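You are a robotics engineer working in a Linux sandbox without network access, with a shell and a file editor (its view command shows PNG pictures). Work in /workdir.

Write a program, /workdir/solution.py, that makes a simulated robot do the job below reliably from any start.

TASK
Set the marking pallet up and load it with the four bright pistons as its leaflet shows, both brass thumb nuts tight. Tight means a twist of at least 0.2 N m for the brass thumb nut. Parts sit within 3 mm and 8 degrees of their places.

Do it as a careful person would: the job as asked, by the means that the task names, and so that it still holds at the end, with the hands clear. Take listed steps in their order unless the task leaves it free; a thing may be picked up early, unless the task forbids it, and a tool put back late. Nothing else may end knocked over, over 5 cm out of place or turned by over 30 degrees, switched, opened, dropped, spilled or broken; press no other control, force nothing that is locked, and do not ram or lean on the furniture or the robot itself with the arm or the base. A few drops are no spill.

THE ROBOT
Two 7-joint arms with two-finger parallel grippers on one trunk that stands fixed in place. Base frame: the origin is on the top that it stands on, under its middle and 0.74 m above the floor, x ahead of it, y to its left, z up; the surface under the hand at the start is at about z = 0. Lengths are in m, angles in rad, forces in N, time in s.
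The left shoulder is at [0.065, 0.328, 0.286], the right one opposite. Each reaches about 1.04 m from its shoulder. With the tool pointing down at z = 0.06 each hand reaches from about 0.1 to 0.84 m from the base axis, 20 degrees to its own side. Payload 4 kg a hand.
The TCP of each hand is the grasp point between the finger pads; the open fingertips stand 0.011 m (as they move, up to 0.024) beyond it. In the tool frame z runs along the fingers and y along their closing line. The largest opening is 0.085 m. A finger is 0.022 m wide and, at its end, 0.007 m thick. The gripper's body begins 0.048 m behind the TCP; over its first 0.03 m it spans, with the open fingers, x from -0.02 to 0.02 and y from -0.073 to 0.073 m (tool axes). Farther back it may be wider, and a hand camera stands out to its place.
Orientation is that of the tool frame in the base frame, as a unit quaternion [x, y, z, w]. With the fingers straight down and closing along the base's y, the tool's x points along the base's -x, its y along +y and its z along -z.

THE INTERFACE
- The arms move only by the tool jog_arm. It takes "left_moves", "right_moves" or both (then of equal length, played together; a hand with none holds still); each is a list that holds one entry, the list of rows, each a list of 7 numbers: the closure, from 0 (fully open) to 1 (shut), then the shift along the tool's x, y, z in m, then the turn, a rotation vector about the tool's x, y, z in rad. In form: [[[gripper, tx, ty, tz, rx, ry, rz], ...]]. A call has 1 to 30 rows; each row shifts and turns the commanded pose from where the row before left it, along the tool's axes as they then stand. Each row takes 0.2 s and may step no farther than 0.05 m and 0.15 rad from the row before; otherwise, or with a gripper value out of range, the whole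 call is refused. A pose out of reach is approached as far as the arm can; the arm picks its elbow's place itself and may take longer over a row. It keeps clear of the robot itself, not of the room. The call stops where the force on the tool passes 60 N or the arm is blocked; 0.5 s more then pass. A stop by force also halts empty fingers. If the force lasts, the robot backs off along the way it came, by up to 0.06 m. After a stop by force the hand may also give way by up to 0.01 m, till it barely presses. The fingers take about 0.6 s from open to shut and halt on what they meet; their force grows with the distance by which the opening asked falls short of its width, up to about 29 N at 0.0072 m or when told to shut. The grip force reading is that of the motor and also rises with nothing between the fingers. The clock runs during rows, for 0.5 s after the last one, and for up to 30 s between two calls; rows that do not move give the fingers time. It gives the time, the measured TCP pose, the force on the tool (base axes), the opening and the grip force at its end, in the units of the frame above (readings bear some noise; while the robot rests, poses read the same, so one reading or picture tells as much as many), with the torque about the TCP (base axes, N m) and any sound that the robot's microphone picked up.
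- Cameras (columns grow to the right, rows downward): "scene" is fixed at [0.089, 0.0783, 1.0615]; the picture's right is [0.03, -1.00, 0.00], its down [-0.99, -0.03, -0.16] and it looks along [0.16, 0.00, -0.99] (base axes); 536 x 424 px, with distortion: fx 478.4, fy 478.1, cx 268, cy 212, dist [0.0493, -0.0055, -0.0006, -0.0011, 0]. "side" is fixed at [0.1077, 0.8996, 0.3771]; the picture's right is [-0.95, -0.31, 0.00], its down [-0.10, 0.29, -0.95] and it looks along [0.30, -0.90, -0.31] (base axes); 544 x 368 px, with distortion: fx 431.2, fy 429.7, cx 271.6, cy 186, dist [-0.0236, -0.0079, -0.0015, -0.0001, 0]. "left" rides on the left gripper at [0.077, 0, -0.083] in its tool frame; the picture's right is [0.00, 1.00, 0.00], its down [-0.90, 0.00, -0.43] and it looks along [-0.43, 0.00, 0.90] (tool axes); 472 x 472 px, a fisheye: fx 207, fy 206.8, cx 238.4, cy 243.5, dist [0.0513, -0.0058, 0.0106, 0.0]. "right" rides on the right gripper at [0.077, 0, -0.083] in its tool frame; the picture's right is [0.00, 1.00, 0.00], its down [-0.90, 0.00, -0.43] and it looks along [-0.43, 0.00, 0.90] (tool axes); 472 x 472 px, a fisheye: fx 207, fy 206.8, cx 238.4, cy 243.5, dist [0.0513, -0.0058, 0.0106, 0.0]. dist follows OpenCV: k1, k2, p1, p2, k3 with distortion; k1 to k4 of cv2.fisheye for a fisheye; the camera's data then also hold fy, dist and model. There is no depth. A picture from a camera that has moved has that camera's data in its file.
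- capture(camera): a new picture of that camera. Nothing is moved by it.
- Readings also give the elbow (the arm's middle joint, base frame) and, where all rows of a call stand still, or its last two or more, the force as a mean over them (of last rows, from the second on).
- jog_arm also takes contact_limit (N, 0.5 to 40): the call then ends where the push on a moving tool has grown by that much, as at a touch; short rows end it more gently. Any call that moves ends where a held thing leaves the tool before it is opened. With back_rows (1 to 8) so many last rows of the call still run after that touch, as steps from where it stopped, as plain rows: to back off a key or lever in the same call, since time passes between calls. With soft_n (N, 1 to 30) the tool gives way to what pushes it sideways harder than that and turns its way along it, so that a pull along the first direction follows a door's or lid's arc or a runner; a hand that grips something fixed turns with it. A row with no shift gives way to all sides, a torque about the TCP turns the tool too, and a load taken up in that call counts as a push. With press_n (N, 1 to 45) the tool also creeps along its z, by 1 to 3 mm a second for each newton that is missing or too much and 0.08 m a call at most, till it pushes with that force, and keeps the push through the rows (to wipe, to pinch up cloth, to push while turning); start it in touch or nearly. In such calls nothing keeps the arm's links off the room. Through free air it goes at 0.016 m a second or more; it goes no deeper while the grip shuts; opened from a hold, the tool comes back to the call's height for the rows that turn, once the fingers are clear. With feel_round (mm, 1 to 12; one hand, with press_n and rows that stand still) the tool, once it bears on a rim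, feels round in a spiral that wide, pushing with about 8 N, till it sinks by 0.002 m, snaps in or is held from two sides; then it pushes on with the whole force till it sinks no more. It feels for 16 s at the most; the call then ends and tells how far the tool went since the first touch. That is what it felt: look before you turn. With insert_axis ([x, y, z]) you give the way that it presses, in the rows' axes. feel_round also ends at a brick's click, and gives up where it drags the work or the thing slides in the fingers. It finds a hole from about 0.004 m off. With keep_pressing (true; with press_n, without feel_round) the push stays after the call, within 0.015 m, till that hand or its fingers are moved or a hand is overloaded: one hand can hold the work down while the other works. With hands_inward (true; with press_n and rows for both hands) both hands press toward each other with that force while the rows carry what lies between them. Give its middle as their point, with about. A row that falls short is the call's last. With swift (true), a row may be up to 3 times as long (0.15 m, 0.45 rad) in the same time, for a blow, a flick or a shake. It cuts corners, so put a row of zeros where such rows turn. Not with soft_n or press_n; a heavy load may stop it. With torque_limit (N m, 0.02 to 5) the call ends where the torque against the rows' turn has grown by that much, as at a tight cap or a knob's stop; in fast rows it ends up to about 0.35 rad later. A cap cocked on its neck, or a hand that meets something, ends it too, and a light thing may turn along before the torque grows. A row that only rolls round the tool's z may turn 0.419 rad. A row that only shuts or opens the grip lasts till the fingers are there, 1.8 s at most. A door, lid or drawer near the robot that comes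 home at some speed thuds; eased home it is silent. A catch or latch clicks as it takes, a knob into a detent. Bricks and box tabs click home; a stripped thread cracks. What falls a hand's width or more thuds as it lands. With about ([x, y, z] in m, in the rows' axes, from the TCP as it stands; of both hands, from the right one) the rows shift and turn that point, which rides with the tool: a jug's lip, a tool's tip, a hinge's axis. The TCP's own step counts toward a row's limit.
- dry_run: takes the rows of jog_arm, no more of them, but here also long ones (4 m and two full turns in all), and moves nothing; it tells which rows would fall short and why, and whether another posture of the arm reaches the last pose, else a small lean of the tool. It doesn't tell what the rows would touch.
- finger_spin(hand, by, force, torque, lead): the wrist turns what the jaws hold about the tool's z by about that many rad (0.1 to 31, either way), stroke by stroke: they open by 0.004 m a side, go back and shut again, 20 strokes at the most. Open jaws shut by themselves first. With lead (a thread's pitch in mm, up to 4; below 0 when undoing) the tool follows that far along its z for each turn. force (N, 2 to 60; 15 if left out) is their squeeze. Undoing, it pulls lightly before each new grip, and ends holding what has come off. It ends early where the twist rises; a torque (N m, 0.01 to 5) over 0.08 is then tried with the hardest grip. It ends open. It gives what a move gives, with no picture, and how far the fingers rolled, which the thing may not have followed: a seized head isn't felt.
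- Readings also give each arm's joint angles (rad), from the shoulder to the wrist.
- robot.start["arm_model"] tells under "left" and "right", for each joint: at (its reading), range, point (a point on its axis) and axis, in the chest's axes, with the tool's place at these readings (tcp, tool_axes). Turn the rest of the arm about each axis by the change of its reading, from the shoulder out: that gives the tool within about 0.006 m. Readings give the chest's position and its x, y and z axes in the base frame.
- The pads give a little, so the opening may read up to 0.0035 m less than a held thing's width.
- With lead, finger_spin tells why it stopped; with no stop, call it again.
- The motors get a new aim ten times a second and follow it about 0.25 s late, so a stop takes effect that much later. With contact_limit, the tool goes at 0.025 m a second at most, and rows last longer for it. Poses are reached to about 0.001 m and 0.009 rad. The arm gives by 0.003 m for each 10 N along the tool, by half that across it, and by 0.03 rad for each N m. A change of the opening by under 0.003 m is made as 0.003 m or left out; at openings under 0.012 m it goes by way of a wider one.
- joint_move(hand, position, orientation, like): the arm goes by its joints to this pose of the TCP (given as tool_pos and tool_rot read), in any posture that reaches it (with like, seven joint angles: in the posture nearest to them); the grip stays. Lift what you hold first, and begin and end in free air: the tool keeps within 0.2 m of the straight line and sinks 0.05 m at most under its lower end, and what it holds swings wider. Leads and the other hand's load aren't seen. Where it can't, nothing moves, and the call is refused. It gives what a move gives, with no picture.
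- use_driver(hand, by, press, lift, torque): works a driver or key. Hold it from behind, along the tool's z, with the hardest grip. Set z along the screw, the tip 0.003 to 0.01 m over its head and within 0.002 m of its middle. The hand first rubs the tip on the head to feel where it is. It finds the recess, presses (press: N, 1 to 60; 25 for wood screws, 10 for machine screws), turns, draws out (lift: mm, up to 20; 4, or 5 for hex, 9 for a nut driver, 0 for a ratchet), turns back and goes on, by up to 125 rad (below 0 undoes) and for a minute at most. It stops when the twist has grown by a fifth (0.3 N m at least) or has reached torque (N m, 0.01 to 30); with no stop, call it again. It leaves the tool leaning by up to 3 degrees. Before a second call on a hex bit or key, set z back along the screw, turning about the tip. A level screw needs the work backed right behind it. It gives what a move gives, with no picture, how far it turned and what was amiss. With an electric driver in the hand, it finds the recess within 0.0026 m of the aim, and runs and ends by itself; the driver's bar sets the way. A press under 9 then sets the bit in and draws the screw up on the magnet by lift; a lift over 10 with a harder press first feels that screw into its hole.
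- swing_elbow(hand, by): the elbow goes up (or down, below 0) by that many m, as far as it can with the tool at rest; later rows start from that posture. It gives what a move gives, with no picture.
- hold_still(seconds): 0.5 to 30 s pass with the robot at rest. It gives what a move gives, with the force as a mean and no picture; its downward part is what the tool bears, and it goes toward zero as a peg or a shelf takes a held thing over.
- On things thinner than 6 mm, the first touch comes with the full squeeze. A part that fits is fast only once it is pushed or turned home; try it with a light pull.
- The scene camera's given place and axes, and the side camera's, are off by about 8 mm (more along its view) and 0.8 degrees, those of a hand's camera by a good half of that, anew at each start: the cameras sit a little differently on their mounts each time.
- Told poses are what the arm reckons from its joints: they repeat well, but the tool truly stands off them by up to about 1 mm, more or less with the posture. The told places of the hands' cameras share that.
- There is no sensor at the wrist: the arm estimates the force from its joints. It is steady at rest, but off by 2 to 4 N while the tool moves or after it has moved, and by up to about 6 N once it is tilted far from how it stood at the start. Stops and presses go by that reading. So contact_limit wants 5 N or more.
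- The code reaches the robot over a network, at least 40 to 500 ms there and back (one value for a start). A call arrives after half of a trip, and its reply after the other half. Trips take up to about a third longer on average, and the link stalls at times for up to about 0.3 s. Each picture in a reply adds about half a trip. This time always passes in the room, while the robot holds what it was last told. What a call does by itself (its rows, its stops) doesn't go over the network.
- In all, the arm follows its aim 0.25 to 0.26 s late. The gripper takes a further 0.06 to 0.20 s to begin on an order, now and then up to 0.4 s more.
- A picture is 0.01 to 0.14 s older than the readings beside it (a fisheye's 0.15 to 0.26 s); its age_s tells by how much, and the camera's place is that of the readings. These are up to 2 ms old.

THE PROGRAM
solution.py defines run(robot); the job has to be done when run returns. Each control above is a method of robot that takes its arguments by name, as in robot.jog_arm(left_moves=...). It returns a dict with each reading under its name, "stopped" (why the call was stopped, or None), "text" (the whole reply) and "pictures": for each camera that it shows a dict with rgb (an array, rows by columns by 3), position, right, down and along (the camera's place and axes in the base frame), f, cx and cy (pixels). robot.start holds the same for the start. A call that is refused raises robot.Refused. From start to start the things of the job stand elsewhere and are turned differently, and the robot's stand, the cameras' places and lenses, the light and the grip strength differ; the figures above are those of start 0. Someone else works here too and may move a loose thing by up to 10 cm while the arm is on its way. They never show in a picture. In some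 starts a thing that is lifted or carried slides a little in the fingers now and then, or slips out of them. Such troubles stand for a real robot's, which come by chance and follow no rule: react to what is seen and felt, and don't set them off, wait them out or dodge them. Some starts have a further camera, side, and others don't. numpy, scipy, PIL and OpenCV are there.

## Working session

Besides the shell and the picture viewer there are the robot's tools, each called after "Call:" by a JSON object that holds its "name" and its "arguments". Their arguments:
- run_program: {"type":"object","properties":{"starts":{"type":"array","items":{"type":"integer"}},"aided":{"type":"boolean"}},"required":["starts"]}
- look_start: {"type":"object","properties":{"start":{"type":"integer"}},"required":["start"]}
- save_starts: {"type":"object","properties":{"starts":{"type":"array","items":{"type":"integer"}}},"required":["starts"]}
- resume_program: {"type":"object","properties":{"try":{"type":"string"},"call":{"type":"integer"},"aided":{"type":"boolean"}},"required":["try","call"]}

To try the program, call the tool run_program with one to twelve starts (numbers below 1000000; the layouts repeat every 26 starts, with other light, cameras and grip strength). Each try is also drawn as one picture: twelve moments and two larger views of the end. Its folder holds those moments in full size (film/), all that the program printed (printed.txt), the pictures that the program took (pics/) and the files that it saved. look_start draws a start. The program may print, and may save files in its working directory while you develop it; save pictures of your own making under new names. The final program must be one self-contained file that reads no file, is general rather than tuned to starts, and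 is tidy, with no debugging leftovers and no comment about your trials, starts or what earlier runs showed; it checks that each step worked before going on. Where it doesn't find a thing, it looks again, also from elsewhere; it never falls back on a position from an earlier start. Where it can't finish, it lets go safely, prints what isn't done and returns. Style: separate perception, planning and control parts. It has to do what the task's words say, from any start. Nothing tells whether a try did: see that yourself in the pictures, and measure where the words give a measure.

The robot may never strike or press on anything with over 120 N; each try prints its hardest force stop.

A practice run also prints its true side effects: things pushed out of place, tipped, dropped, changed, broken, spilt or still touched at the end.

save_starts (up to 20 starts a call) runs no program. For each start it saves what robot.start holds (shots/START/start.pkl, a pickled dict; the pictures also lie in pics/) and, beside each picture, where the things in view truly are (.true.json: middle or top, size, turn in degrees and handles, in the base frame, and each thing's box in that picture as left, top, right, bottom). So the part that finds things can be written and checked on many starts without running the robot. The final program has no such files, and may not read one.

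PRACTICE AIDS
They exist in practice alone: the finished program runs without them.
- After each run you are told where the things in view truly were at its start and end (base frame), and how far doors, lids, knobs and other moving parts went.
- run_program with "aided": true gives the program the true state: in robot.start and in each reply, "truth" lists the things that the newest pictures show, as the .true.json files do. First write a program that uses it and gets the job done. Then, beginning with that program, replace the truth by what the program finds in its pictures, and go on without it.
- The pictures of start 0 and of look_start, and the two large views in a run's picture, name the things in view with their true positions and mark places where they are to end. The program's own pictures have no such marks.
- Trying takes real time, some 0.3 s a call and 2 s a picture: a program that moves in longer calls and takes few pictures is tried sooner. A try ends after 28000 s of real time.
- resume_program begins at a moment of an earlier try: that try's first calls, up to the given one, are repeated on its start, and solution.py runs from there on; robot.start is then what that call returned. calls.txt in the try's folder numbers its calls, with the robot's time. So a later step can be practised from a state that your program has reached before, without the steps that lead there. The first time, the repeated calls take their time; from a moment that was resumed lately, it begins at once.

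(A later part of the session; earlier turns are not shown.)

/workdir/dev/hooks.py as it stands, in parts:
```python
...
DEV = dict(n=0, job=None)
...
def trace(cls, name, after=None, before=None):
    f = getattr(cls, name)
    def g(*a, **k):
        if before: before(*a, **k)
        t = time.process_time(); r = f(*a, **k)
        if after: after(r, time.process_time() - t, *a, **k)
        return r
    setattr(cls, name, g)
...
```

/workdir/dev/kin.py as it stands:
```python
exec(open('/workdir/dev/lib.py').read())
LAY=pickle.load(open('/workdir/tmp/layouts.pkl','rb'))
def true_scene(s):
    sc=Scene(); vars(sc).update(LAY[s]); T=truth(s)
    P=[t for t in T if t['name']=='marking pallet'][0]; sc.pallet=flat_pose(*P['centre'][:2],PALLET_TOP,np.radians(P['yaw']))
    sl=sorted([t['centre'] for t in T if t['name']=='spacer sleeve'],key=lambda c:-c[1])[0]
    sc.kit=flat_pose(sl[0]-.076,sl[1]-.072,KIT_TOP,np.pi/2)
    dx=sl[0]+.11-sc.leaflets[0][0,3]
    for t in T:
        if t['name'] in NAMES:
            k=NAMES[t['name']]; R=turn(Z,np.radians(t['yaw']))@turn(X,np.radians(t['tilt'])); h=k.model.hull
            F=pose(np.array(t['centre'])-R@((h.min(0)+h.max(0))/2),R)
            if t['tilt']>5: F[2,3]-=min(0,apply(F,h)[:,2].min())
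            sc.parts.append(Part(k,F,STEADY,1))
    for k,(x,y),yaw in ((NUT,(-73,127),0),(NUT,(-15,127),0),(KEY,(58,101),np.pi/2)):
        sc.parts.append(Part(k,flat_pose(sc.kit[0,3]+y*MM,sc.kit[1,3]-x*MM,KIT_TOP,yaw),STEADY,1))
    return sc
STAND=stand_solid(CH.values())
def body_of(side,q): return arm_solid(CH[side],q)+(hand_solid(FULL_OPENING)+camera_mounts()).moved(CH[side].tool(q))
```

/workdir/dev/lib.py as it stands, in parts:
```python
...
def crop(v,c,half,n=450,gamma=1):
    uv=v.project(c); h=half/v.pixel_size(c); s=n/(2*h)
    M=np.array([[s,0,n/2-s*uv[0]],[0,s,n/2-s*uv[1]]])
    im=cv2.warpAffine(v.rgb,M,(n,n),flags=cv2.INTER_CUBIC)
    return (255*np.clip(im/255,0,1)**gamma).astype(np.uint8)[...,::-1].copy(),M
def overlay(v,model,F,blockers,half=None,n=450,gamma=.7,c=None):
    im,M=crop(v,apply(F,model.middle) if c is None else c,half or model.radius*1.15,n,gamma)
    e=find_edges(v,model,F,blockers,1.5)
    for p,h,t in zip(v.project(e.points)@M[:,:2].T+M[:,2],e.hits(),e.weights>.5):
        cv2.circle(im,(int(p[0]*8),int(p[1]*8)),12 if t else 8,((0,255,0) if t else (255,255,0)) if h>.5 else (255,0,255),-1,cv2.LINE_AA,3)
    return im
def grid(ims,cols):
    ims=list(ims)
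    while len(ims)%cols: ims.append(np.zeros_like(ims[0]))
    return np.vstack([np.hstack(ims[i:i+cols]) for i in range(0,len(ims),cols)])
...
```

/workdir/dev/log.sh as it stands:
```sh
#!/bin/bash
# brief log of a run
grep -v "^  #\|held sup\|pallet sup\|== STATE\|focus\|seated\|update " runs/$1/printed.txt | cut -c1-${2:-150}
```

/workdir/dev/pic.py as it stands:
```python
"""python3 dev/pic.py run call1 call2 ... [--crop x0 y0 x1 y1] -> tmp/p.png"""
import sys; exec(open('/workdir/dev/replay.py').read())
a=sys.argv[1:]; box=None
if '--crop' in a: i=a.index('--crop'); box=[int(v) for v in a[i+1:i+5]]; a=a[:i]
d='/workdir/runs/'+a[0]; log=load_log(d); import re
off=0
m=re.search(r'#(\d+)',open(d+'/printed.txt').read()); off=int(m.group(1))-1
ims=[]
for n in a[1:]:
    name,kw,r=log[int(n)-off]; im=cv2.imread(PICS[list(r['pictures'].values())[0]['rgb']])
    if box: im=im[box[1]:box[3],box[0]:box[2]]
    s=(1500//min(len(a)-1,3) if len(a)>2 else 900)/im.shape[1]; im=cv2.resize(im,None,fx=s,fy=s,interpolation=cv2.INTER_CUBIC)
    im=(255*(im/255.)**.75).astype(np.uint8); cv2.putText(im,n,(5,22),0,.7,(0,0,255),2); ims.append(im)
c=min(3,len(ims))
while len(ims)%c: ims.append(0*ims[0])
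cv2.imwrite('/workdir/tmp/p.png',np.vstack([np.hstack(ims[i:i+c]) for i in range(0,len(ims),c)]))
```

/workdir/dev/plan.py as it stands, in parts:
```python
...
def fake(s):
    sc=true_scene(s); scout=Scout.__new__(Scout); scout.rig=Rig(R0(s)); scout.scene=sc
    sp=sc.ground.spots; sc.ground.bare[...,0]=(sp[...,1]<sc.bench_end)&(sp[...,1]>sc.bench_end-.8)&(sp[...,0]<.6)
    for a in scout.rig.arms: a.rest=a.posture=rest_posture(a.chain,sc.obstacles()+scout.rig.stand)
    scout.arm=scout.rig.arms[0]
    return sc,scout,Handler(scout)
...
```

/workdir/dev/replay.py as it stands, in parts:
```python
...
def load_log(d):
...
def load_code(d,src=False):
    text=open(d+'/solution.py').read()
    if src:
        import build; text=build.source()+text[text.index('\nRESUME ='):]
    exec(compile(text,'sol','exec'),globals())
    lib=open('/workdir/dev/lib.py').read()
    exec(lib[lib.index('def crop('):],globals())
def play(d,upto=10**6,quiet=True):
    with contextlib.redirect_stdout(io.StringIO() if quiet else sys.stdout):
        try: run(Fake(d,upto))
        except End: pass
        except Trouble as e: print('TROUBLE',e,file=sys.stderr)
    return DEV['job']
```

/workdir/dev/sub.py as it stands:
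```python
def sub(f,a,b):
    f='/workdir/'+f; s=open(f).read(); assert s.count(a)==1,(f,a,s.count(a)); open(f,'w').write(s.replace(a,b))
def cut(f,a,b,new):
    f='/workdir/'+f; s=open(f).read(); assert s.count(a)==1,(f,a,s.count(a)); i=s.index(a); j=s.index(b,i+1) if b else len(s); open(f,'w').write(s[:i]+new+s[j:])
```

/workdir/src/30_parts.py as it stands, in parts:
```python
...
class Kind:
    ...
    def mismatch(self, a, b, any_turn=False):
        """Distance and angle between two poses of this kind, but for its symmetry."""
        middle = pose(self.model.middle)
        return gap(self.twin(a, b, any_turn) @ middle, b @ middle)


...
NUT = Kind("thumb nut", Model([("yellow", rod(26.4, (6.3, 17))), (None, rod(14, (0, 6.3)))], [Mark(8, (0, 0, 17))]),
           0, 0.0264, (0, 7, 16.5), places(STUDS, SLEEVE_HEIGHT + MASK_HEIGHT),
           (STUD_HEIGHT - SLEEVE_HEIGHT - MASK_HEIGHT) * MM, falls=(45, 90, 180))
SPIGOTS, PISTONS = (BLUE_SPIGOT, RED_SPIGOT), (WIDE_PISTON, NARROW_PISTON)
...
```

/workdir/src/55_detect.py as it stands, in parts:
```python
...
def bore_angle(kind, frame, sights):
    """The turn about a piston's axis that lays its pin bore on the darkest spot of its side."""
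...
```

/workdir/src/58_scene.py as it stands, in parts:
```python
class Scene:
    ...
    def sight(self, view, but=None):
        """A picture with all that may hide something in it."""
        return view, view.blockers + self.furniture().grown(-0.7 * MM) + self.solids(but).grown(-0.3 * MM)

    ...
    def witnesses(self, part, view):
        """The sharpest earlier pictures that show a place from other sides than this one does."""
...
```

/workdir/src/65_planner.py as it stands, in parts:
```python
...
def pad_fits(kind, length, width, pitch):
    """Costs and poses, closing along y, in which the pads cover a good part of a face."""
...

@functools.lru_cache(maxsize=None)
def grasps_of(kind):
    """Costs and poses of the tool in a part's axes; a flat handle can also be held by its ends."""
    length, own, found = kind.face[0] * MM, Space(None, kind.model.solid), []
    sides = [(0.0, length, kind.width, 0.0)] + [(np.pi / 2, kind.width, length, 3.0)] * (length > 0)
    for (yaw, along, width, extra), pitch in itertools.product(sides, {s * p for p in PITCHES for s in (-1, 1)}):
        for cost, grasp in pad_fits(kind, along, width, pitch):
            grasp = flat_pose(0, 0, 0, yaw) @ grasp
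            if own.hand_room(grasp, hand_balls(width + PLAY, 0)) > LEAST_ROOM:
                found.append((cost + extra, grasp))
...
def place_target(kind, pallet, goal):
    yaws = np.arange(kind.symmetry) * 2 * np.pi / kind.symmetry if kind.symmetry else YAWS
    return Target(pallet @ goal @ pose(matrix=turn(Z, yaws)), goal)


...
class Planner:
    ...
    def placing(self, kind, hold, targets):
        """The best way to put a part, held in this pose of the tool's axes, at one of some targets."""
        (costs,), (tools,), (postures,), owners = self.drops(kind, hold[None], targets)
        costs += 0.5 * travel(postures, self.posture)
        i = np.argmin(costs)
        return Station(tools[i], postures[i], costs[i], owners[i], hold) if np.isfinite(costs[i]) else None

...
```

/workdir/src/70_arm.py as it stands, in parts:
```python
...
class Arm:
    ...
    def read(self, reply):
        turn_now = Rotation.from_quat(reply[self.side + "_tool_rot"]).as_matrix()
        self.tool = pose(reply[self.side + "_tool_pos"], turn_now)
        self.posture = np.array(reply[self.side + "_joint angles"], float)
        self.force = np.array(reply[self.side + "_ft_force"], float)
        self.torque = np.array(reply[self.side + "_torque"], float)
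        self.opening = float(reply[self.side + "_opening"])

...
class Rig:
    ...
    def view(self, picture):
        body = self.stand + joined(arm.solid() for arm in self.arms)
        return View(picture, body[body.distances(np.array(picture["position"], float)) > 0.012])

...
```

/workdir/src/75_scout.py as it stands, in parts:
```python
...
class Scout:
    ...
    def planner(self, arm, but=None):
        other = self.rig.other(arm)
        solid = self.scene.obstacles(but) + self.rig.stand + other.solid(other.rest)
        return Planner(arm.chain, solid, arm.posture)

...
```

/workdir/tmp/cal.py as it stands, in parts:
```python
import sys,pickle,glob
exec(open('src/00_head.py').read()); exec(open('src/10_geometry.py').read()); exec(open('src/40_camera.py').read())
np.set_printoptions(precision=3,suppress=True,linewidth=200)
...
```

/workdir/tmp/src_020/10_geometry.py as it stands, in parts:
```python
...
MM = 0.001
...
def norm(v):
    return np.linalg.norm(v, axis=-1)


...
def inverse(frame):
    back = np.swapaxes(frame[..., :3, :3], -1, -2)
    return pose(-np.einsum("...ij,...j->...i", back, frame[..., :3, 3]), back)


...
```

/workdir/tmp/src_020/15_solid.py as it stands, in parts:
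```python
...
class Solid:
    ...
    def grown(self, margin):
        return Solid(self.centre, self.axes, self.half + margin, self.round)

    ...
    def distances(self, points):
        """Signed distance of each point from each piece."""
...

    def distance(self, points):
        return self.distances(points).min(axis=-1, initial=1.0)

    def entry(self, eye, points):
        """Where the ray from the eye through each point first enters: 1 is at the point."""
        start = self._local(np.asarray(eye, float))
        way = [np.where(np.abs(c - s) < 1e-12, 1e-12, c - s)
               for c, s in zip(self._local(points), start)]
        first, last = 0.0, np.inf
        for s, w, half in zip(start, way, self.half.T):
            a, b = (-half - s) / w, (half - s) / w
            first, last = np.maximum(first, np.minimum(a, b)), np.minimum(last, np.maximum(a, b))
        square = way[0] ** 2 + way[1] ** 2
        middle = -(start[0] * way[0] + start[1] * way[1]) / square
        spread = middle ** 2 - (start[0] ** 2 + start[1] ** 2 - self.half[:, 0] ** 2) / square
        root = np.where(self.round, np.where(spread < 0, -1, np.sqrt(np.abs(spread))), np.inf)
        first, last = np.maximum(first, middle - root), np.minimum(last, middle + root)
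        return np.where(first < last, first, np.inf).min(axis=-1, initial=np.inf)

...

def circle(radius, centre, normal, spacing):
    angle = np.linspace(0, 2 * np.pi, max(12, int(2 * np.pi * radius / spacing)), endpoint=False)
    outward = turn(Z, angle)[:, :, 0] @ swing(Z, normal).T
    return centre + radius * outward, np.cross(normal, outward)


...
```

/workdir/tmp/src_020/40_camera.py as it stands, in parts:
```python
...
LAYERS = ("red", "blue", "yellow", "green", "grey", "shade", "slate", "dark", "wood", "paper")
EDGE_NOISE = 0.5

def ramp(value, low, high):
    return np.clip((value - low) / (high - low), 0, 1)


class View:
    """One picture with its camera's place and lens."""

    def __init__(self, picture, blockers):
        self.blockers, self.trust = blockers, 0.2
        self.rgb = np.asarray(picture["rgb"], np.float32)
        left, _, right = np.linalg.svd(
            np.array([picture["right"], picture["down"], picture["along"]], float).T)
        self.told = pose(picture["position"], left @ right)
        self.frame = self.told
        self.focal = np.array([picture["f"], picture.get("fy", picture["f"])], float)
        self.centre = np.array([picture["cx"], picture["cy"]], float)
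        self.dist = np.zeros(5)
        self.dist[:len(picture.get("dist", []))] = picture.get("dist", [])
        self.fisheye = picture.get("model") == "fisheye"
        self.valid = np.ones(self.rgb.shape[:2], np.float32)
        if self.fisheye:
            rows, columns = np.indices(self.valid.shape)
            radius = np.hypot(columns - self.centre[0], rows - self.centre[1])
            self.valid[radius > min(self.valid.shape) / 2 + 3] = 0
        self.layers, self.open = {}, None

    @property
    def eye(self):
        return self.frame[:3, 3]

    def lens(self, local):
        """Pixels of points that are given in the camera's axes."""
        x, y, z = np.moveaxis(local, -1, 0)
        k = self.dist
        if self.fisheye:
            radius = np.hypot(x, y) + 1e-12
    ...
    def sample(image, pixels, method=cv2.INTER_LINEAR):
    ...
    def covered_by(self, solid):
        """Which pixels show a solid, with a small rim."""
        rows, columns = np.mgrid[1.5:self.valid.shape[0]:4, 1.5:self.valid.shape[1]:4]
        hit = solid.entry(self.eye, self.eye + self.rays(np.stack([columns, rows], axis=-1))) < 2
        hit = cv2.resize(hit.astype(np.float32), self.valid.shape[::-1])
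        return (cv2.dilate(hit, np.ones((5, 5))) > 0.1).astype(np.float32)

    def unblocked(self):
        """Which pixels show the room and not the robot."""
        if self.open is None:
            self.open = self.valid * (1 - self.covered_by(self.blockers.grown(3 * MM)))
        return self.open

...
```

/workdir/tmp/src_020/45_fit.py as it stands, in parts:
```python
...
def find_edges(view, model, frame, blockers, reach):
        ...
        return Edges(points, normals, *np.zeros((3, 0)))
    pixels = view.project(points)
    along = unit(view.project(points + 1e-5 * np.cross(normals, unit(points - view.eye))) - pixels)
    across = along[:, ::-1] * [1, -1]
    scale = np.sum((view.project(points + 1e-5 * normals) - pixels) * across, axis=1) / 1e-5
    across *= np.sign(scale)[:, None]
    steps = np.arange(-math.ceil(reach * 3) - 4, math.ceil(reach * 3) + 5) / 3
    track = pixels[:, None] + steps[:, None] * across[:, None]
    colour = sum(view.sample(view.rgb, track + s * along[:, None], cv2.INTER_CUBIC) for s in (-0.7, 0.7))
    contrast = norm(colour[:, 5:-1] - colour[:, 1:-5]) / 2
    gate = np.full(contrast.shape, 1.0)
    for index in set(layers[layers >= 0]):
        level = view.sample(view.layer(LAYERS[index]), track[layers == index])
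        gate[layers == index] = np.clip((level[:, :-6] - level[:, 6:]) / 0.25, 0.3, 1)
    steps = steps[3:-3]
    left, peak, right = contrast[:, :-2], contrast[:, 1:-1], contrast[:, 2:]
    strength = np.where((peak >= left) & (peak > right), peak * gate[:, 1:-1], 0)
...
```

View /workdir/tmp/p.png

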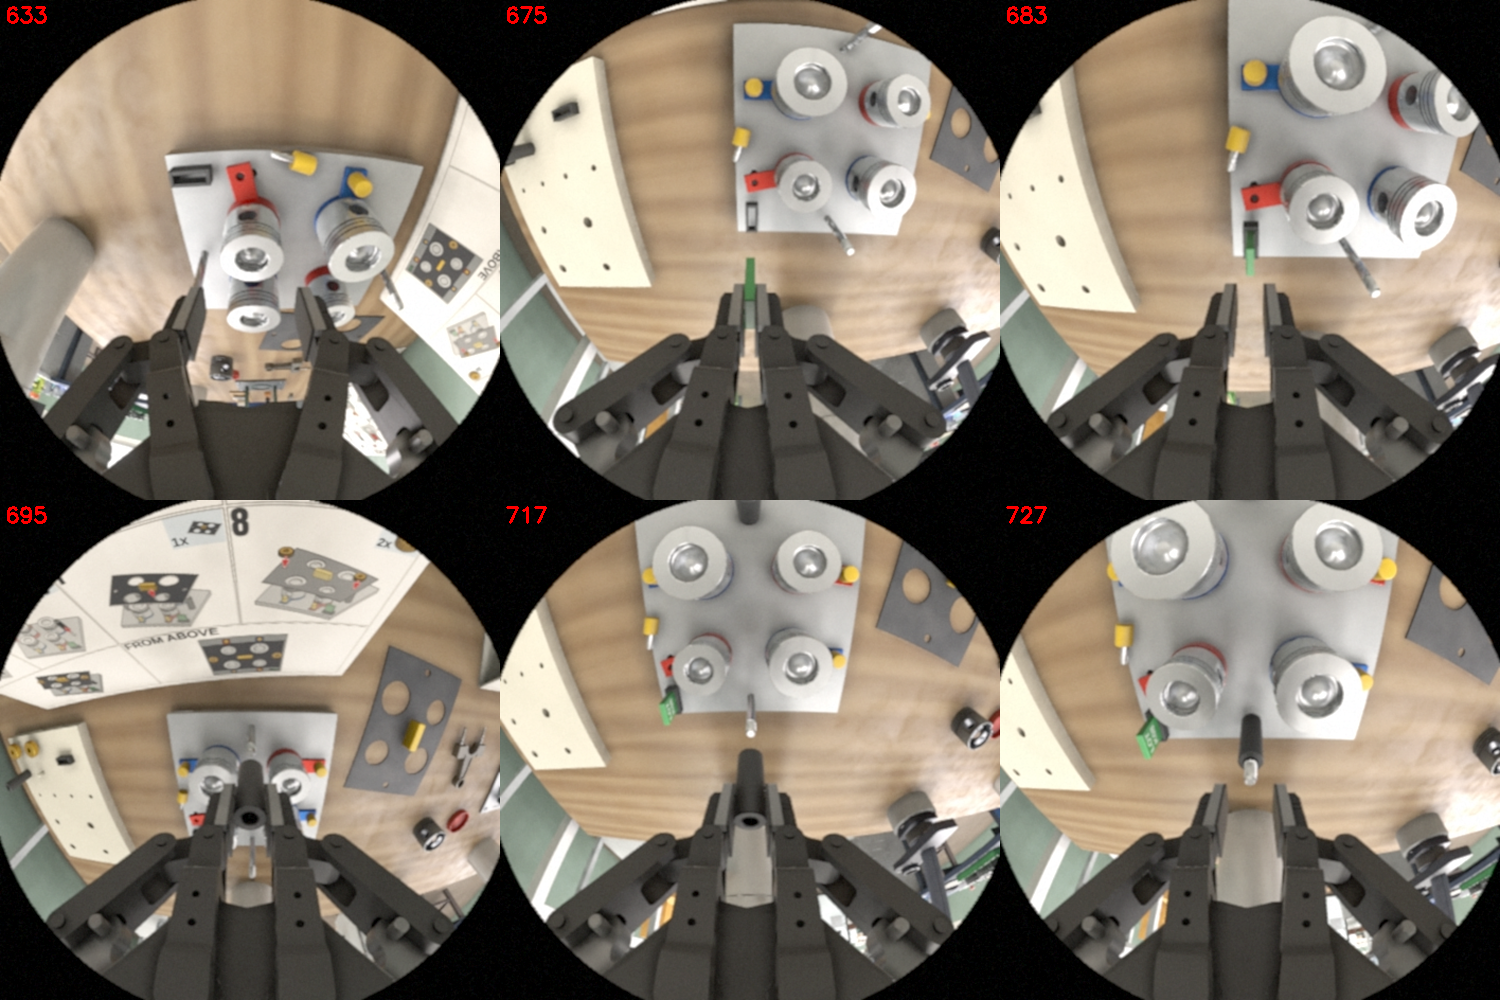

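```bash
cd /workdir; for d in runs/*; do p=$(grep -c "== PICK" $d/printed.txt 2>/dev/null); s=$(grep -c "left the tool" $d/printed.txt 2>/dev/null); m=$(grep -c "not where it was" $d/printed.txt 2>/dev/null); [ "$p" != "0" ] && echo -n "$(basename $d):p$p,s$s,m$m  "; done; echo; grep -h -B0 -A1 "left the tool" runs/*/printed.txt | cut -c1-170; python3 dev/pic.py 021_start9 457 487 490 496 499 --crop 148 130 328 310
```

```text
003_start19:p,s,m  012_start17:p14,s0,m0  013_start17:p9,s0,m0  014_start17:p9,s1,m0  015_start17:p6,s0,m0  016_start17:p9,s0,m0  017_start17:p9,s0,m0  020_start10:p21,s1,m2  020_start4:p17,s0,m4  020_start6:p21,s0,m2  021_start13:p9,s1,m1  021_start14:p15,s0,m0  021_start18:p15,s0,m2  021_start2:p5,s0,m2  021_start20:p13,s0,m2  021_start25:p31,s1,m5  021_start4:p16,s0,m4  021_start5:p8,s2,m0  021_start6:p16,s0,m4  021_start8:p2,s0,m0  021_start9:p20,s1,m0  
left go [0.272 0.136 0.2  ] err [ 0.2  0.4 -0.2] [ 0.001 -0.002 -0.004] F [-0.8  1.6 -0.2] op 0.0096 t 198.5 heard: thud | stopped in row 2 (left hand): the held thing le
left jump [0.4  0.42 0.31] err [0.3 0.3 0. ] [ 0.001 -0.001 -0.006] F [0.7 1.9 1.5] op 0.0 t 202.5 
--
  #228 l jog_a  [354.4  79.3  90.1] e[0.2 0.5 0.2] F[ 0.9  0.6 -1.1] op 23.3 t 416 stopped in row 3: the held thing left the tool; the commanded pose is now the measured 
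== STATE 228 index pin
--
  #412 l jog_a  [487.  613.5 147. ] e[-0.  -0.3 -3.8] F[-1.7  0.2 -0.5] op 0.0 t 775 stopped in row 7: the held thing left the tool; the commanded pose is now the measure
the thumb nut slipped out of the fingers
--
  #47 l jog_a  [282.7 815.6 114.9] e[  0.4   0.8 -54.2] F[ 1.  -1.9 -1.8] op 0.0 t 151 stopped in row 5: the held thing left the tool; the commanded pose is now the measu
the blue spigot slipped out of the fingers
--
  #145 l jog_a  [384.  496.1 134.6] e[  0.   -0.2 -29.6] F[-0.3  1.2  0.8] op 0.0 t 304 stopped in row 7: the held thing left the tool; the commanded pose is now the meas
the index pin slipped out of the fingers
--
  #52 l joint  [341.1 301.9 171.6] e F[ 2.   1.2 -1.3] op 0.0 t 172 heard: thud | stopped: the held thing left the tool; the commanded pose is now the measured one
the blue spigot slipped out of the fingers
--
  #136 l jog_a  [213.5 413.3 122.3] e[ -0.9  -0.3 -54.8] F[ 1.  -1.5 -1.2] op 0.0 t 353 stopped in row 5: the held thing left the tool; the commanded pose is now the meas
the red spigot slipped out of the fingers
--
  #454 l jog_a  [486.7 814.4 150. ] e[ 0.2 -0.  -0.8] F[ 1.  -2.4  0.7] op 0.0 t 1068 stopped in row 7: the held thing left the tool; the commanded pose is now the measur
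the thumb nut slipped out of the fingers
```

View /workdir/tmp/p.png

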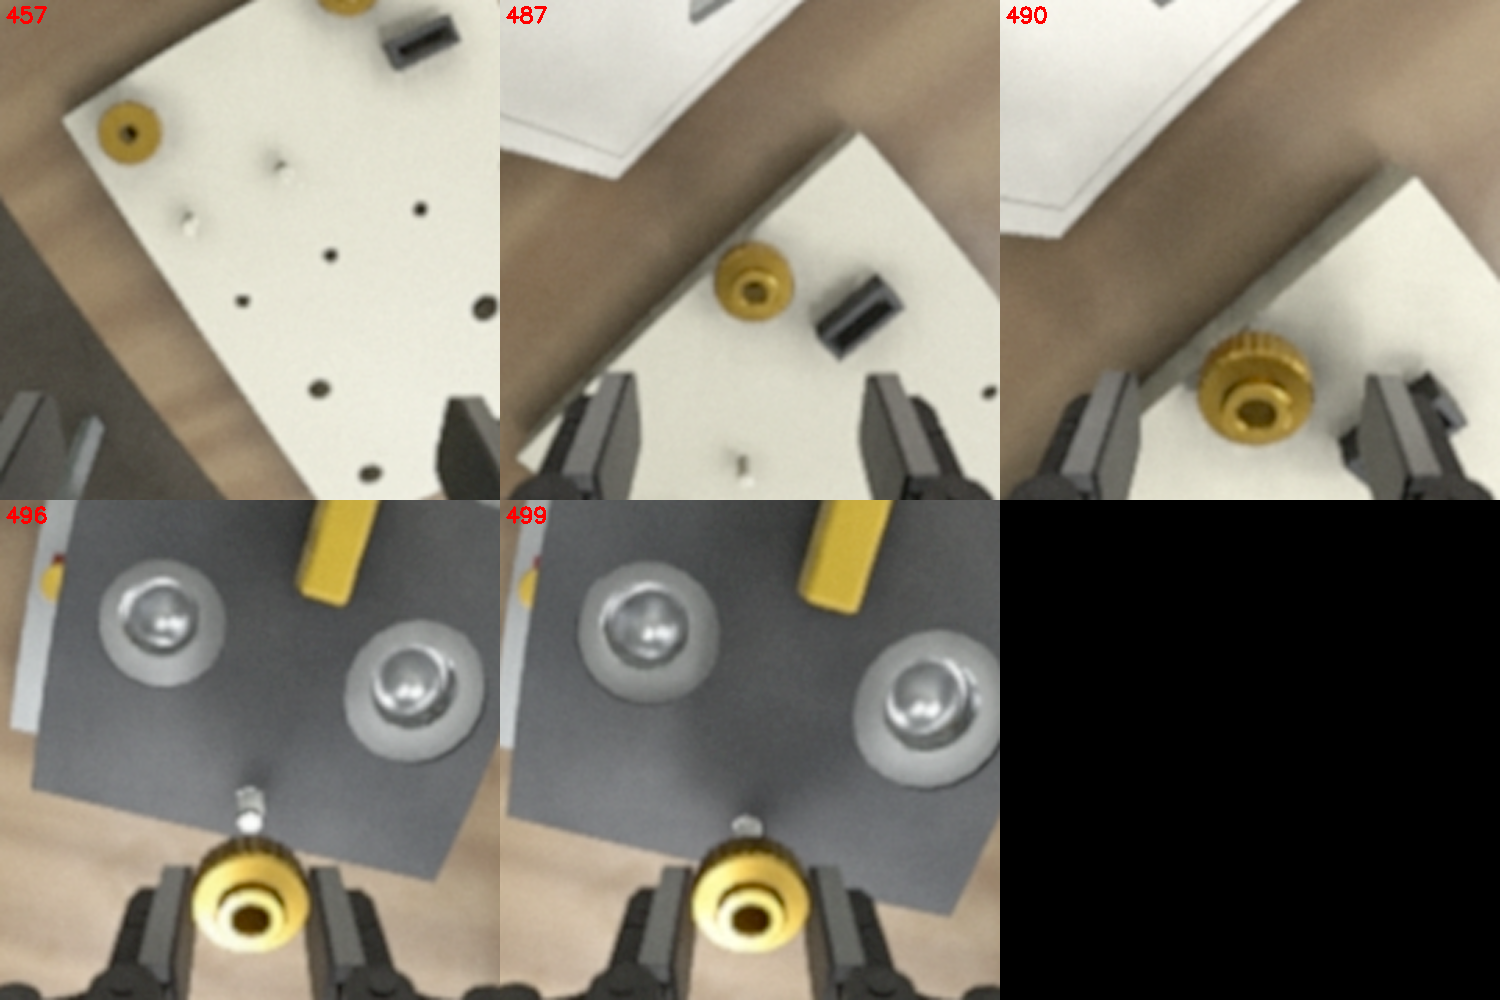

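```bash
cd /workdir; cp -r src tmp/src_021; cat > tmp/e.py <<'EOF'
exec(open('/workdir/dev/sub.py').read())
f='src/40_camera.py'
sub(f,'''class View:
    """One picture with its camera's place and lens."""
''','''@functools.lru_cache(maxsize=None)
def image_circle(shape, centre):
    rows, columns = np.indices(shape)
    return (np.hypot(columns - centre[0], rows - centre[1]) <= min(shape) / 2 + 3).astype(np.float32)


class View:
    """One picture with its camera's place and lens; what is worked out from it is kept only for a while."""
''')
sub(f,'''self.rgb = np.asarray(picture["rgb"], np.float32)''','''self.bytes = np.array(picture["rgb"], np.uint8)''')
cut(f,'''        self.valid = np.ones(''','''    @property
    def eye''','''        shape = self.bytes.shape[:2]
        self.valid = image_circle(shape, tuple(self.centre)) if self.fisheye else np.ones(shape, np.float32)

''')
cut(f,'''    def unblocked(self):''',None,'''    @functools.lru_cache(maxsize=KEPT)
    def unblocked(self):
        """Which pixels show the room and not the robot."""
        return self.valid * (1 - self.covered_by(self.blockers.grown(3 * MM)))

    def layer(self, name):
        return self.layers()[name]

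    @functools.lru_cache(maxsize=KEPT)
    def layers(self):
        """How much each pixel looks like each colour; shade and slate only count as differences."""
        rgb = self.bytes.astype(np.float32)
        red, green, blue = np.moveaxis(np.log(cv2.GaussianBlur(rgb, (0, 0), 0.6) + 4), -1, 0)
        warm, gold, light = red - green, green - blue, np.maximum(np.maximum(red, green), blue)
        grey = ramp(np.abs(warm + gold), 0.34, 0.16) * ramp(np.abs(warm), 0.22, 0.1)
        wood = ramp(warm, 0.06, 0.11) * ramp(warm, 0.4, 0.3) * ramp(gold, 0.08, 0.14) * ramp(gold, 0.5, 0.4)
        lit = (wood > 0.9) & (self.valid > 0)
        light -= np.percentile(light[lit], 75) if lit.any() else light.mean()
        return {
            "rgb": rgb,
            "red": ramp(warm, 0.35, 0.75) * ramp(gold - warm, 0.1, -0.1),
            "blue": ramp(-warm - gold, 0.3, 0.7) * ramp(gold, -0.05, -0.2),
            "yellow": ramp(gold, 0.45, 0.85) * ramp(gold - warm, 0.1, 0.3) * ramp(warm, -0.2, -0.05),
            "green": ramp(np.minimum(-warm, gold), 0.12, 0.32),
            "grey": grey * ramp(light, -0.75, -0.45),
            "shade": -1.2 * light,
            "slate": 0.6 * grey - light,
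            "dark": grey * ramp(light, -0.2, -0.5),
            "wood": wood * ramp(light, -0.75, -0.5),
            "paper": ramp(warm, 0.13, 0.08) * ramp(np.abs(gold), 0.3, 0.22) * ramp(light, -0.1, 0.15),
        }
''')
sub(f,'EDGE_NOISE = 0.5','EDGE_NOISE, KEPT = 0.5, 10')
sub('src/45_fit.py','view.sample(view.rgb,','view.sample(view.layer("rgb"),')
sub('src/15_solid.py','''    def distance(self, points):
        return self.distances(points).min(axis=-1, initial=1.0)
''','''    def distance(self, points):
        return in_batches(lambda some: self.distances(some).min(axis=-1, initial=1.0), points, len(self))
''')
sub('src/15_solid.py','''        """Where the ray from the eye through each point first enters: 1 is at the point."""
''','''        """Where the ray from the eye through each point first enters: 1 is at the point."""
        return in_batches(lambda some: self._entry(eye, some), points, len(self))

    def _entry(self, eye, points):
''')
sub('src/15_solid.py','''def circle(radius''','''def in_batches(function, points, pieces):
    """One value for each point, worked out for so many at a time that little memory is needed."""
    points = np.asarray(points, float)
    flat = points.reshape(-1, 3)
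    batches = np.array_split(flat, 1 + len(flat) * pieces // 20000)
    return np.concatenate([function(batch) for batch in batches]).reshape(points.shape[:-1])[()]


def circle(radius''')
EOF
python3 tmp/e.py; sed -i 's/im=cv2.warpAffine(v.rgb,/im=cv2.warpAffine(v.bytes.astype(np.float32) if hasattr(v,"bytes") else v.rgb,/' dev/lib.py
cat > tmp/a.py <<'EOF'
exec(open('/workdir/dev/replay.py').read())
import resource
d='/workdir/runs/021_start25'; load_code(d,True)
t=time.time(); j=play(d,330); print(DEV['n'],time.time()-t,resource.getrusage(0).ru_maxrss/1e3,'MB', {k:str(v.dtype) for k,v in j.scene.views[-1].layers().items()})
EOF
python3 tmp/a.py; sed -i 's/load_code(d,True)/load_code(d)/; s/, {k:str.*/)/' tmp/a.py; python3 tmp/a.py
```

```text
331 64.71254968643188 299.088 MB {'rgb': 'float32', 'red': 'float32', 'blue': 'float32', 'yellow': 'float32', 'green': 'float32', 'grey': 'float32', 'shade': 'float32', 'slate': 'float32', 'dark': 'float32', 'wood': 'float32', 'paper': 'float32'}
331 61.45994997024536 721.984 MB
```

```bash
cd /workdir; for s in 5 13; do dev/log.sh 021_start$s | sed -n '/== PICK/,$p' | head -24; done;  dev/log.sh 021_start14 | sed -n '/== PICK/,$p' | grep -v "== PUT\|tab hole" | tail -4; dev/log.sh 021_start18 | sed -n '/== PICK/,$p' | grep -v "== PUT\|tab hole"
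```

```text
== PICK blue spigot (157.8 490.2 16.3) yaw -113.8 tilt 18.7 sc 0.89 gr 1.36 L left cost 4.2 pitch 22 goal 5.3s
== PUT (338.8 173.9 18.0) yaw 89.6 tilt 0.0 cost 1.2
the blue spigot slipped out of the fingers
== INSPECT
     + blue spigot (350.8 329.8 28.0) yaw 134.1 tilt 0.0 sc 0.78 gr 1.24 S
== PICK blue spigot (583.7 478.6 10.0) yaw 39.4 tilt 0.0 sc 0.83 gr 1.53 S left cost 0.6 pitch 0 goal 0.1s
== PUT (338.8 173.7 18.0) yaw 89.5 tilt 0.0 cost 0.4
== PICK blue spigot (351.6 332.3 20.5) yaw 133.2 tilt 7.3 sc 0.76 gr 0.79 L left cost 3.9 pitch 8 goal 3.3s
== PUT (259.7 254.5 18.0) yaw -90.5 tilt 0.0 cost 2.9
== PICK red spigot (363.8 576.5 10.7) yaw -90.4 tilt 11.3 sc 0.89 gr 0.83 L left cost 0.8 pitch 0 goal 1.0s
== PUT (339.5 254.0 18.0) yaw 89.5 tilt 0.0 cost 0.4
== PICK red spigot (205.8 413.6 20.0) yaw -0.2 tilt 0.0 sc 0.84 gr 0.84 S left cost 2.4 pitch 22 goal 0.5s
the red spigot slipped out of the fingers
     + red spigot (204.6 413.1 20.0) yaw 1.5 tilt 0.0 sc 0.84 gr 1.26 S
== PICK red spigot (204.6 413.1 20.0) yaw 1.5 tilt 0.0 sc 0.84 gr 1.26 S left cost 2.4 pitch 22 goal 0.4s
== PUT (258.9 174.8 18.0) yaw -90.5 tilt 0.0 cost 0.8
== PICK index pin (494.5 510.1 16.0) yaw -1.3 tilt 0.0 sc 0.99 gr 0.67 S left cost 0.7 pitch 0 goal 1.6s
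== PUT (381.5 253.6 24.0) yaw -2.2 tilt 0.0 cost 0.6
     tab hole off by [-0.3  0.2 -0.2]
== PICK index pin (189.3 576.8 20.0) yaw 1.2 tilt 0.0 sc 0.99 gr 0.99 S left cost 1.0 pitch 8 goal 3.4s
== PICK blue spigot (275.2 814.3 30.0) yaw -0.2 tilt 0.0 sc 0.93 gr 1.35 S left cost 0.1 pitch 0 goal 0.8s
the fingers did not shut on the blue spigot
== PICK blue spigot (275.2 814.0 30.0) yaw -0.3 tilt 0.0 sc 0.89 gr 0.66 S left cost 0.2 pitch 0 goal 0.0s
the blue spigot is not where it was seen
== PICK blue spigot (274.5 814.8 20.0) yaw -0.4 tilt 0.0 sc 0.91 gr 0.70 S left cost 3.0 pitch 30 goal 0.9s
the blue spigot slipped out of the fingers
     + blue spigot (274.5 813.7 19.9) yaw 5.9 tilt 5.4 sc 0.82 gr 1.07 L
== PICK blue spigot (219.0 978.4 11.0) yaw 38.5 tilt 26.9 sc 0.88 gr 1.27 L left cost 3.5 pitch 22 goal 2.0s
== PUT (250.7 658.0 18.0) yaw -96.2 tilt 0.0 cost 1.0
== PICK blue spigot (274.5 813.7 19.9) yaw 5.9 tilt 5.4 sc 0.82 gr 1.07 L left cost 0.2 pitch 0 goal 0.0s
== PUT (321.4 569.6 18.0) yaw 83.8 tilt 0.0 cost 0.3
== PICK red spigot (205.5 813.8 20.0) yaw 0.0 tilt 0.0 sc 0.93 gr 0.88 S left cost 0.3 pitch 0 goal 0.8s
== PUT (330.1 649.2 18.0) yaw 83.8 tilt 0.0 cost 0.2
== PICK red spigot (116.2 841.9 10.3) yaw -17.1 tilt 11.4 sc 0.92 gr 1.03 L left cost 0.5 pitch 0 goal 0.0s
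== PUT (241.8 578.2 18.0) yaw -96.2 tilt 0.0 cost 0.2
== PICK index pin (55.7 878.4 16.0) yaw 2.5 tilt 0.0 sc 1.08 gr 0.56 S left cost 0.8 pitch 0 goal 1.8s
== PUT (371.8 644.5 24.0) yaw -108.8 tilt 0.0 cost 0.7
     tab hole off by [ 0.2 -0.1 -0.4]
== PICK index pin (445.9 583.1 16.0) yaw 0.2 tilt 0.0 sc 1.03 gr 1.25 S left cost 0.5 pitch 0 goal 0.4s
== PICK narrow piston (156.9 327.1 0.0) yaw 44.5 tilt 0.0 sc 0.99 gr 0.84 S left cost 3.2 pitch 30 goal 27.6s
== PICK key (460.1 742.5 20.0) yaw 89.5 tilt 0.0 sc 0.91 gr 0.89 S left cost 0.7 pitch 8 goal 1.1s
== PICK spacer sleeve (438.4 869.8 20.0) yaw 1.7 tilt 0.0 sc 1.00 gr 0.65 S left cost 0.5 pitch 8 goal 1.0s
== PICK spacer sleeve (438.3 821.7 20.0) yaw -1.2 tilt 0.0 sc 1.00 gr 0.55 S left cost 0.4 pitch 0 goal 0.1s
== PICK blue spigot (324.3 262.7 20.0) yaw -0.3 tilt 0.0 sc 0.83 gr 1.40 S left cost 0.4 pitch 0 goal 0.8s
== PICK blue spigot (201.4 267.5 11.9) yaw 27.4 tilt 27.1 sc 0.81 gr 1.39 L right cost 3.6 pitch 30 goal 15.4s
== mount (-0.0 -0.4 0.4) yaw 0.7 tilt 0.2 pallet (345.5 59.4 18.0) yaw -90.1 tilt 0.0
== PICK red spigot (108.8 133.4 10.0) yaw 53.2 tilt 0.0 sc 0.91 gr 0.84 S right cost 0.3 pitch 0 goal 0.8s
== PICK red spigot (318.1 409.0 15.4) yaw -134.7 tilt 22.3 sc 0.77 gr 1.00 L left cost 1.1 pitch 0 goal 1.4s
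== PICK index pin (490.1 99.7 16.0) yaw -0.3 tilt 0.0 sc 1.04 gr 1.05 S left cost 0.5 pitch 0 goal 0.8s
== PICK index pin (478.8 62.3 16.0) yaw -0.6 tilt 0.0 sc 1.08 gr 0.56 S left cost 0.5 pitch 0 goal 0.4s
== PICK index pin (128.8 289.4 16.0) yaw 0.2 tilt 0.0 sc 0.99 gr 1.00 S left cost 4.0 pitch 40 goal 4.8s
== PICK index pin (403.8 420.1 20.0) yaw -0.6 tilt 0.0 sc 0.98 gr 0.63 S left cost 1.1 pitch 0 goal 1.8s
== PICK wide piston (267.3 -126.3 -0.0) yaw -31.9 tilt 0.0 sc 1.09 gr 1.29 S left cost 0.2 pitch 0 goal 0.7s
the wide piston is not where it was seen
== PICK wide piston (34.7 -165.2 0.0) yaw 10.0 tilt 0.0 sc 1.07 gr 0.84 S left cost 0.4 pitch 8 goal 0.2s
== PICK wide piston (267.9 -126.4 -0.0) yaw 40.0 tilt 0.0 sc 0.97 gr 0.88 S left cost 0.2 pitch 0 goal 0.1s
the wide piston is not where it was seen
== PICK wide piston (268.1 -126.2 -0.0) yaw -35.9 tilt 0.0 sc 0.99 gr 0.88 S left cost 0.2 pitch 0 goal 0.1s
== PICK narrow piston (143.8 -48.3 -0.0) yaw -80.6 tilt 0.0 sc 1.05 gr 0.92 S left cost 0.2 pitch 0 goal 0.6s
== PICK narrow piston (487.0 -18.1 -0.0) yaw -21.3 tilt 0.0 sc 1.01 gr 0.98 S left cost 0.3 pitch 0 goal 0.1s
== PICK key (458.9 242.8 20.0) yaw 89.8 tilt 0.0 sc 0.73 gr 0.57 S left cost 0.2 pitch 0 goal 0.9s
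```

```bash
cd /workdir; cat > tmp/a.py <<'EOF'
exec(open('/workdir/dev/replay.py').read())
ims=[]
for d in ('021_start18','021_start20'):
    d='/workdir/runs/'+d; load_code(d)
    def after(r,t,sc,v,focus=None):
        if focus is not None and focus.kind in PISTONS and abs(np.degrees(focus.kind.mismatch(DEV['old'],focus.frame)[1]))>20:
            W=[v]+sc.witnesses(focus,v)
            for w in (W+W)[:3]:
                im=overlay(w,focus.kind.model,focus.frame,sc.sight(w,focus)[1],half=.042,n=250,gamma=.8); a,e=bore_angle(focus.kind,focus.frame,[sc.sight(w,focus)]); cv2.putText(im,'%d %.0f %.2f'%(DEV['n'],np.degrees(a),e),(3,15),0,.5,(0,0,255),2); ims.append(im)
    trace(Scene,'update',after)
    play(d)
cv2.imwrite('/workdir/tmp/p.png',grid(ims,6))
EOF
time python3 tmp/a.py
```

```text
real	2m22.453s
user	2m29.347s
sys	0m2.693s
```

View /workdir/tmp/p.png

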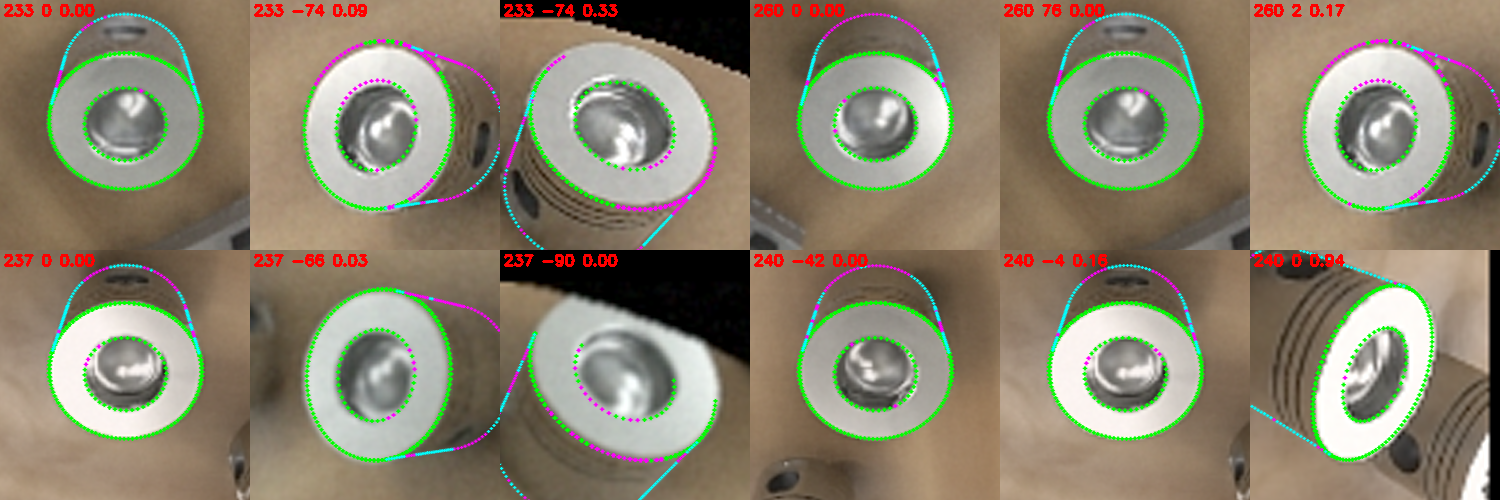

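```bash
cd /workdir; cat > tmp/a.py <<'EOF'
import sys; sys.argv=sys.argv[:1]
exec(open('/workdir/dev/plan.py').read())
g=[g for c,g in grasps_of(NUT) if g[2,2]<-.9999][0]
for s in range(26):
    sc,scout,h=fake(s); out=[]
    sc.parts=[]
    for goal in NUT.goals:
        for a in scout.rig.arms:
            st=scout.planner(a).placing(NUT,inverse(g),[place_target(NUT,sc.pallet,goal)])
            out.append('%s%s'%(a.side[0],'-' if st is None else '%.1f'%st.cost))
        out.append('|')
    print(s,' '.join(out),end='   ')
EOF
python3 tmp/a.py; echo; dev/log.sh 021_start19 | head -60 | grep -i "blue\|SURVEY\|mount"; sed -n '/#36[2-9] \|#37[0-3] /p' runs/021_start6/printed.txt | cut -c1-250
```

```text
0 l0.6 r0.7 | l0.7 r0.6 |   1 l0.4 r- | l0.6 r0.7 |   2 l0.3 r- | l1.0 r- |   3 l0.3 r- | l0.3 r- |   4 l0.4 r- | l0.5 r0.7 |   5 l0.8 r0.8 | l0.6 r0.7 |   6 l0.4 r- | l- r- |   7 l0.5 r0.7 | l0.6 r0.7 |   8 l0.4 r- | l0.5 r0.8 |   9 l0.6 r- | l0.3 r- |   10 l0.4 r- | l0.5 r0.8 |   11 l0.5 r- | l0.6 r0.7 |   12 l0.6 r- | l0.6 r0.8 |   13 l0.3 r- | l0.3 r- |   14 l0.3 r- | l0.4 r- |   15 l0.6 r- | l0.4 r- |   16 l0.5 r0.7 | l0.6 r0.8 |   17 l0.6 r0.7 | l0.7 r0.6 |   18 l0.6 r0.7 | l0.7 r0.6 |   19 l0.4 r- | l0.5 r0.8 |   20 l0.6 r0.7 | l0.7 r0.6 |   21 l0.3 r- | l0.6 r- |   22 l0.6 r0.7 | l0.6 r0.6 |   23 l0.6 r0.7 | l0.7 r0.6 |   24 l0.3 r- | l0.3 r- |   25 l0.4 r- | l- r0.8 |   
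     + blue spigot (324.6 565.6 16.4) yaw -0.0 tilt 3.8 sc 0.83 gr 1.92 L
== mount (2.0 1.1 7.7) yaw 0.2 tilt 0.5 pallet (345.1 360.7 18.0) yaw -90.0 tilt 0.0
     + blue spigot (98.5 668.8 -0.0) yaw 45.0 tilt 22.3 sc 0.50 gr 0.99 L
     + blue spigot (-74.6 -393.9 22.0) yaw 157.3 tilt 89.9 sc 0.62 gr 1.98 L
== SURVEY
     blue spigot (325.2 563.8 20.0) yaw -0.2 tilt 0.0 sc 0.94 gr 0.96 S
     blue spigot (98.5 668.8 -0.0) yaw 45.0 tilt 22.3 sc 0.50 gr 0.99 L
     blue spigot (-74.6 -393.9 22.0) yaw 157.3 tilt 89.9 sc 0.62 gr 1.98 L
  #362 l joint  [312.1 421.1 174.5] e F[ 1.3 -0.7  1. ] op 85.3 t 1248 
  #363 l jog_a  [312.2 421.2 174.5] e[ 0.2  0.2 -0.5] F[ 1.3 -0.5  1.1] op 85.3 t 1249 
  #364 capture
  #365 l joint  [191.2 514.5 174.7] e F[1.6 0.3 1. ] op 85.3 t 1262 
  #366 l jog_a {'contact_limit': 12} [190.7 514.4 204.9] e[-0.2  0.5 -0.1] F[ 1.6 -0.1 -0.2] op 85.3 t 1264 
  #367 l joint  [190.8 514.  175.1] e F[ 1.9 -0.2  2. ] op 85.3 t 1266 
  #368 l jog_a {'contact_limit': 12} [190.9 513.8 205. ] e[ 0.  -0.1 -0. ] F[0.5 0.4 0.9] op 85.3 t 1268 
  #369 l joint  [190.9 513.9 174.9] e F[1.4 0.7 3. ] op 85.3 t 1270 
  #370 l jog_a {'contact_limit': 12} [191.  513.7 204.8] e[ 0.1 -0.2 -0.2] F[ 1.   0.  -0.6] op 85.3 t 1272 
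  #371 l joint  [306.  588.2 126.9] e F[0.5 0.1 1.7] op 85.3 t 1290 
  #372 l jog_a  [305.9 588.1 126.8] e[0.2 0.3 0. ] F[0.7 0.  1.5] op 85.3 t 1291 
  #373 capture
```

```bash
cd /workdir; cat > tmp/a.py <<'EOF'
import sys; sys.argv=sys.argv[:1]
exec(open('/workdir/dev/plan.py').read())
for s in (6,25,2):
    sc,scout,h=fake(s); a=scout.rig.arms[0]; c=a.chain
    print(s,[(norm((sc.pallet@g)[:2,3]-c.shoulder[:2])).round(3) for g in NUT.goals], c.upper,c.fore,c.hand,c.high, c.shoulder)
    sc.parts=[]
    for p in (0,2,4,6,8):
        g=pad_fits(NUT,0,NUT.width,p)[0][1]
        st=scout.planner(a).placing(NUT,inverse(g),[place_target(NUT,sc.pallet,NUT.goals[1])])
        print('  ',p,None if st is None else (round(st.cost,2),st.entry.round(2)))
EOF
python3 tmp/a.py; cat > tmp/b.py <<'EOF'
exec(open('/workdir/dev/replay.py').read())
L=load_log('/workdir/runs/021_start6')
for n in (362,365,367,369):
    print(np.round(L[n][1]['like'],2),np.round(L[n][2]['left_joint angles'],2))
L=load_log('/workdir/runs/021_start19')
print([ (i,l[0]) for i,l in enumerate(L) if l[0]=='capture'][:14])
EOF
python3 tmp/b.py; grep -n "blue spigot (98.5\|blue spigot (10" -B3 runs/021_start19/printed.txt | cut -c1-120 | head
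```

```text
6 [np.float64(0.286), np.float64(0.19)] 0.4207652683857684 0.3143526600904447 0.3095001121381731 [3.054 2.199 3.054 2.531 3.054 2.042 3.054] [0.06  0.33  0.286]
   0 None
   2 None
   4 (np.float64(1.56), array([-1.45,  0.41, -1.52,  2.4 ,  0.52,  0.86,  2.43]))
   6 (np.float64(1.14), array([-1.21,  0.17, -1.03,  2.38,  0.16,  0.77,  2.68]))
   8 (np.float64(0.99), array([-1.13,  0.19, -0.95,  2.36,  0.15,  0.81,  2.68]))
25 [np.float64(0.373), np.float64(0.197)] 0.420763712354465 0.3144243770175523 0.3094999987351139 [3.054 2.199 3.054 2.531 3.054 2.042 3.054] [0.06  0.33  0.286]
   0 None
   2 None
   4 (np.float64(1.16), array([-0.95,  0.16, -1.07,  2.39,  0.18,  0.75,  2.68]))
   6 (np.float64(0.99), array([-0.87,  0.19, -0.99,  2.36,  0.17,  0.78,  2.68]))
   8 (np.float64(0.87), array([-0.8 ,  0.21, -0.92,  2.34,  0.17,  0.81,  2.69]))
2 [np.float64(0.368), np.float64(0.228)] 0.42084026382867107 0.3143213459906504 0.30950004075145476 [3.054 2.199 3.054 2.531 3.054 2.042 3.054] [0.06  0.33  0.286]
   0 (np.float64(0.99), array([-0.89,  0.08,  0.  ,  2.39, -0.  ,  0.68, -2.53]))
   2 (np.float64(0.83), array([-0.88,  0.1 , -0.  ,  2.36,  0.02,  0.71, -2.82]))
   4 (np.float64(0.69), array([-0.92,  0.12,  0.01,  2.34, -0.04,  0.75,  2.77]))
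   6 (np.float64(0.59), array([-0.94,  0.15,  0.01,  2.31, -0.06,  0.78,  2.8 ]))
   8 (np.float64(0.54), array([-0.8 ,  0.17, -0.01,  2.29,  0.1 ,  0.81, -2.7 ]))
[-0.35  0.1   0.    2.24 -0.    0.8  -2.27] [-0.27  0.1   0.09  2.25 -0.01  0.79 -2.25]
[-0.95  0.01  0.    2.35 -0.    0.79  1.74] [-0.73  0.    0.23  2.35  0.    0.78  1.74]
[-0.95  0.01  0.    2.35 -0.    0.79  1.74] [-0.73  0.    0.23  2.35  0.    0.78  1.74]
[-0.95  0.01  0.    2.35 -0.    0.79  1.74] [-0.72  0.    0.24  2.35  0.    0.79  1.75]
[(6, 'capture'), (10, 'capture'), (13, 'capture'), (16, 'capture'), (19, 'capture'), (22, 'capture'), (25, 'capture'), (28, 'capture'), (32, 'capture'), (36, 'capture'), (40, 'capture'), (44, 'capture'), (47, 'capture'), (50, 'capture')]
50-  #26 l joint  [273.4 555.  103.7] e F[ 0.4  0.1 -0.2] op 85.2 t 117 
51-  #27 l jog_a  [273.4 555.  103.7] e[ 0.  -0.  -0.1] F[ 0.7 -0.2 -0.1] op 85.2 t 118 
52-  #28 capture
53:     + blue spigot (98.5 668.8 -0.0) yaw 45.0 tilt 22.3 sc 0.50 gr 0.99 L
--
91-  #59 capture
92-== SURVEY
93-     blue spigot (325.2 563.8 20.0) yaw -0.2 tilt 0.0 sc 0.94 gr 0.96 S
94:     blue spigot (98.5 668.8 -0.0) yaw 45.0 tilt 22.3 sc 0.50 gr 0.99 L
```

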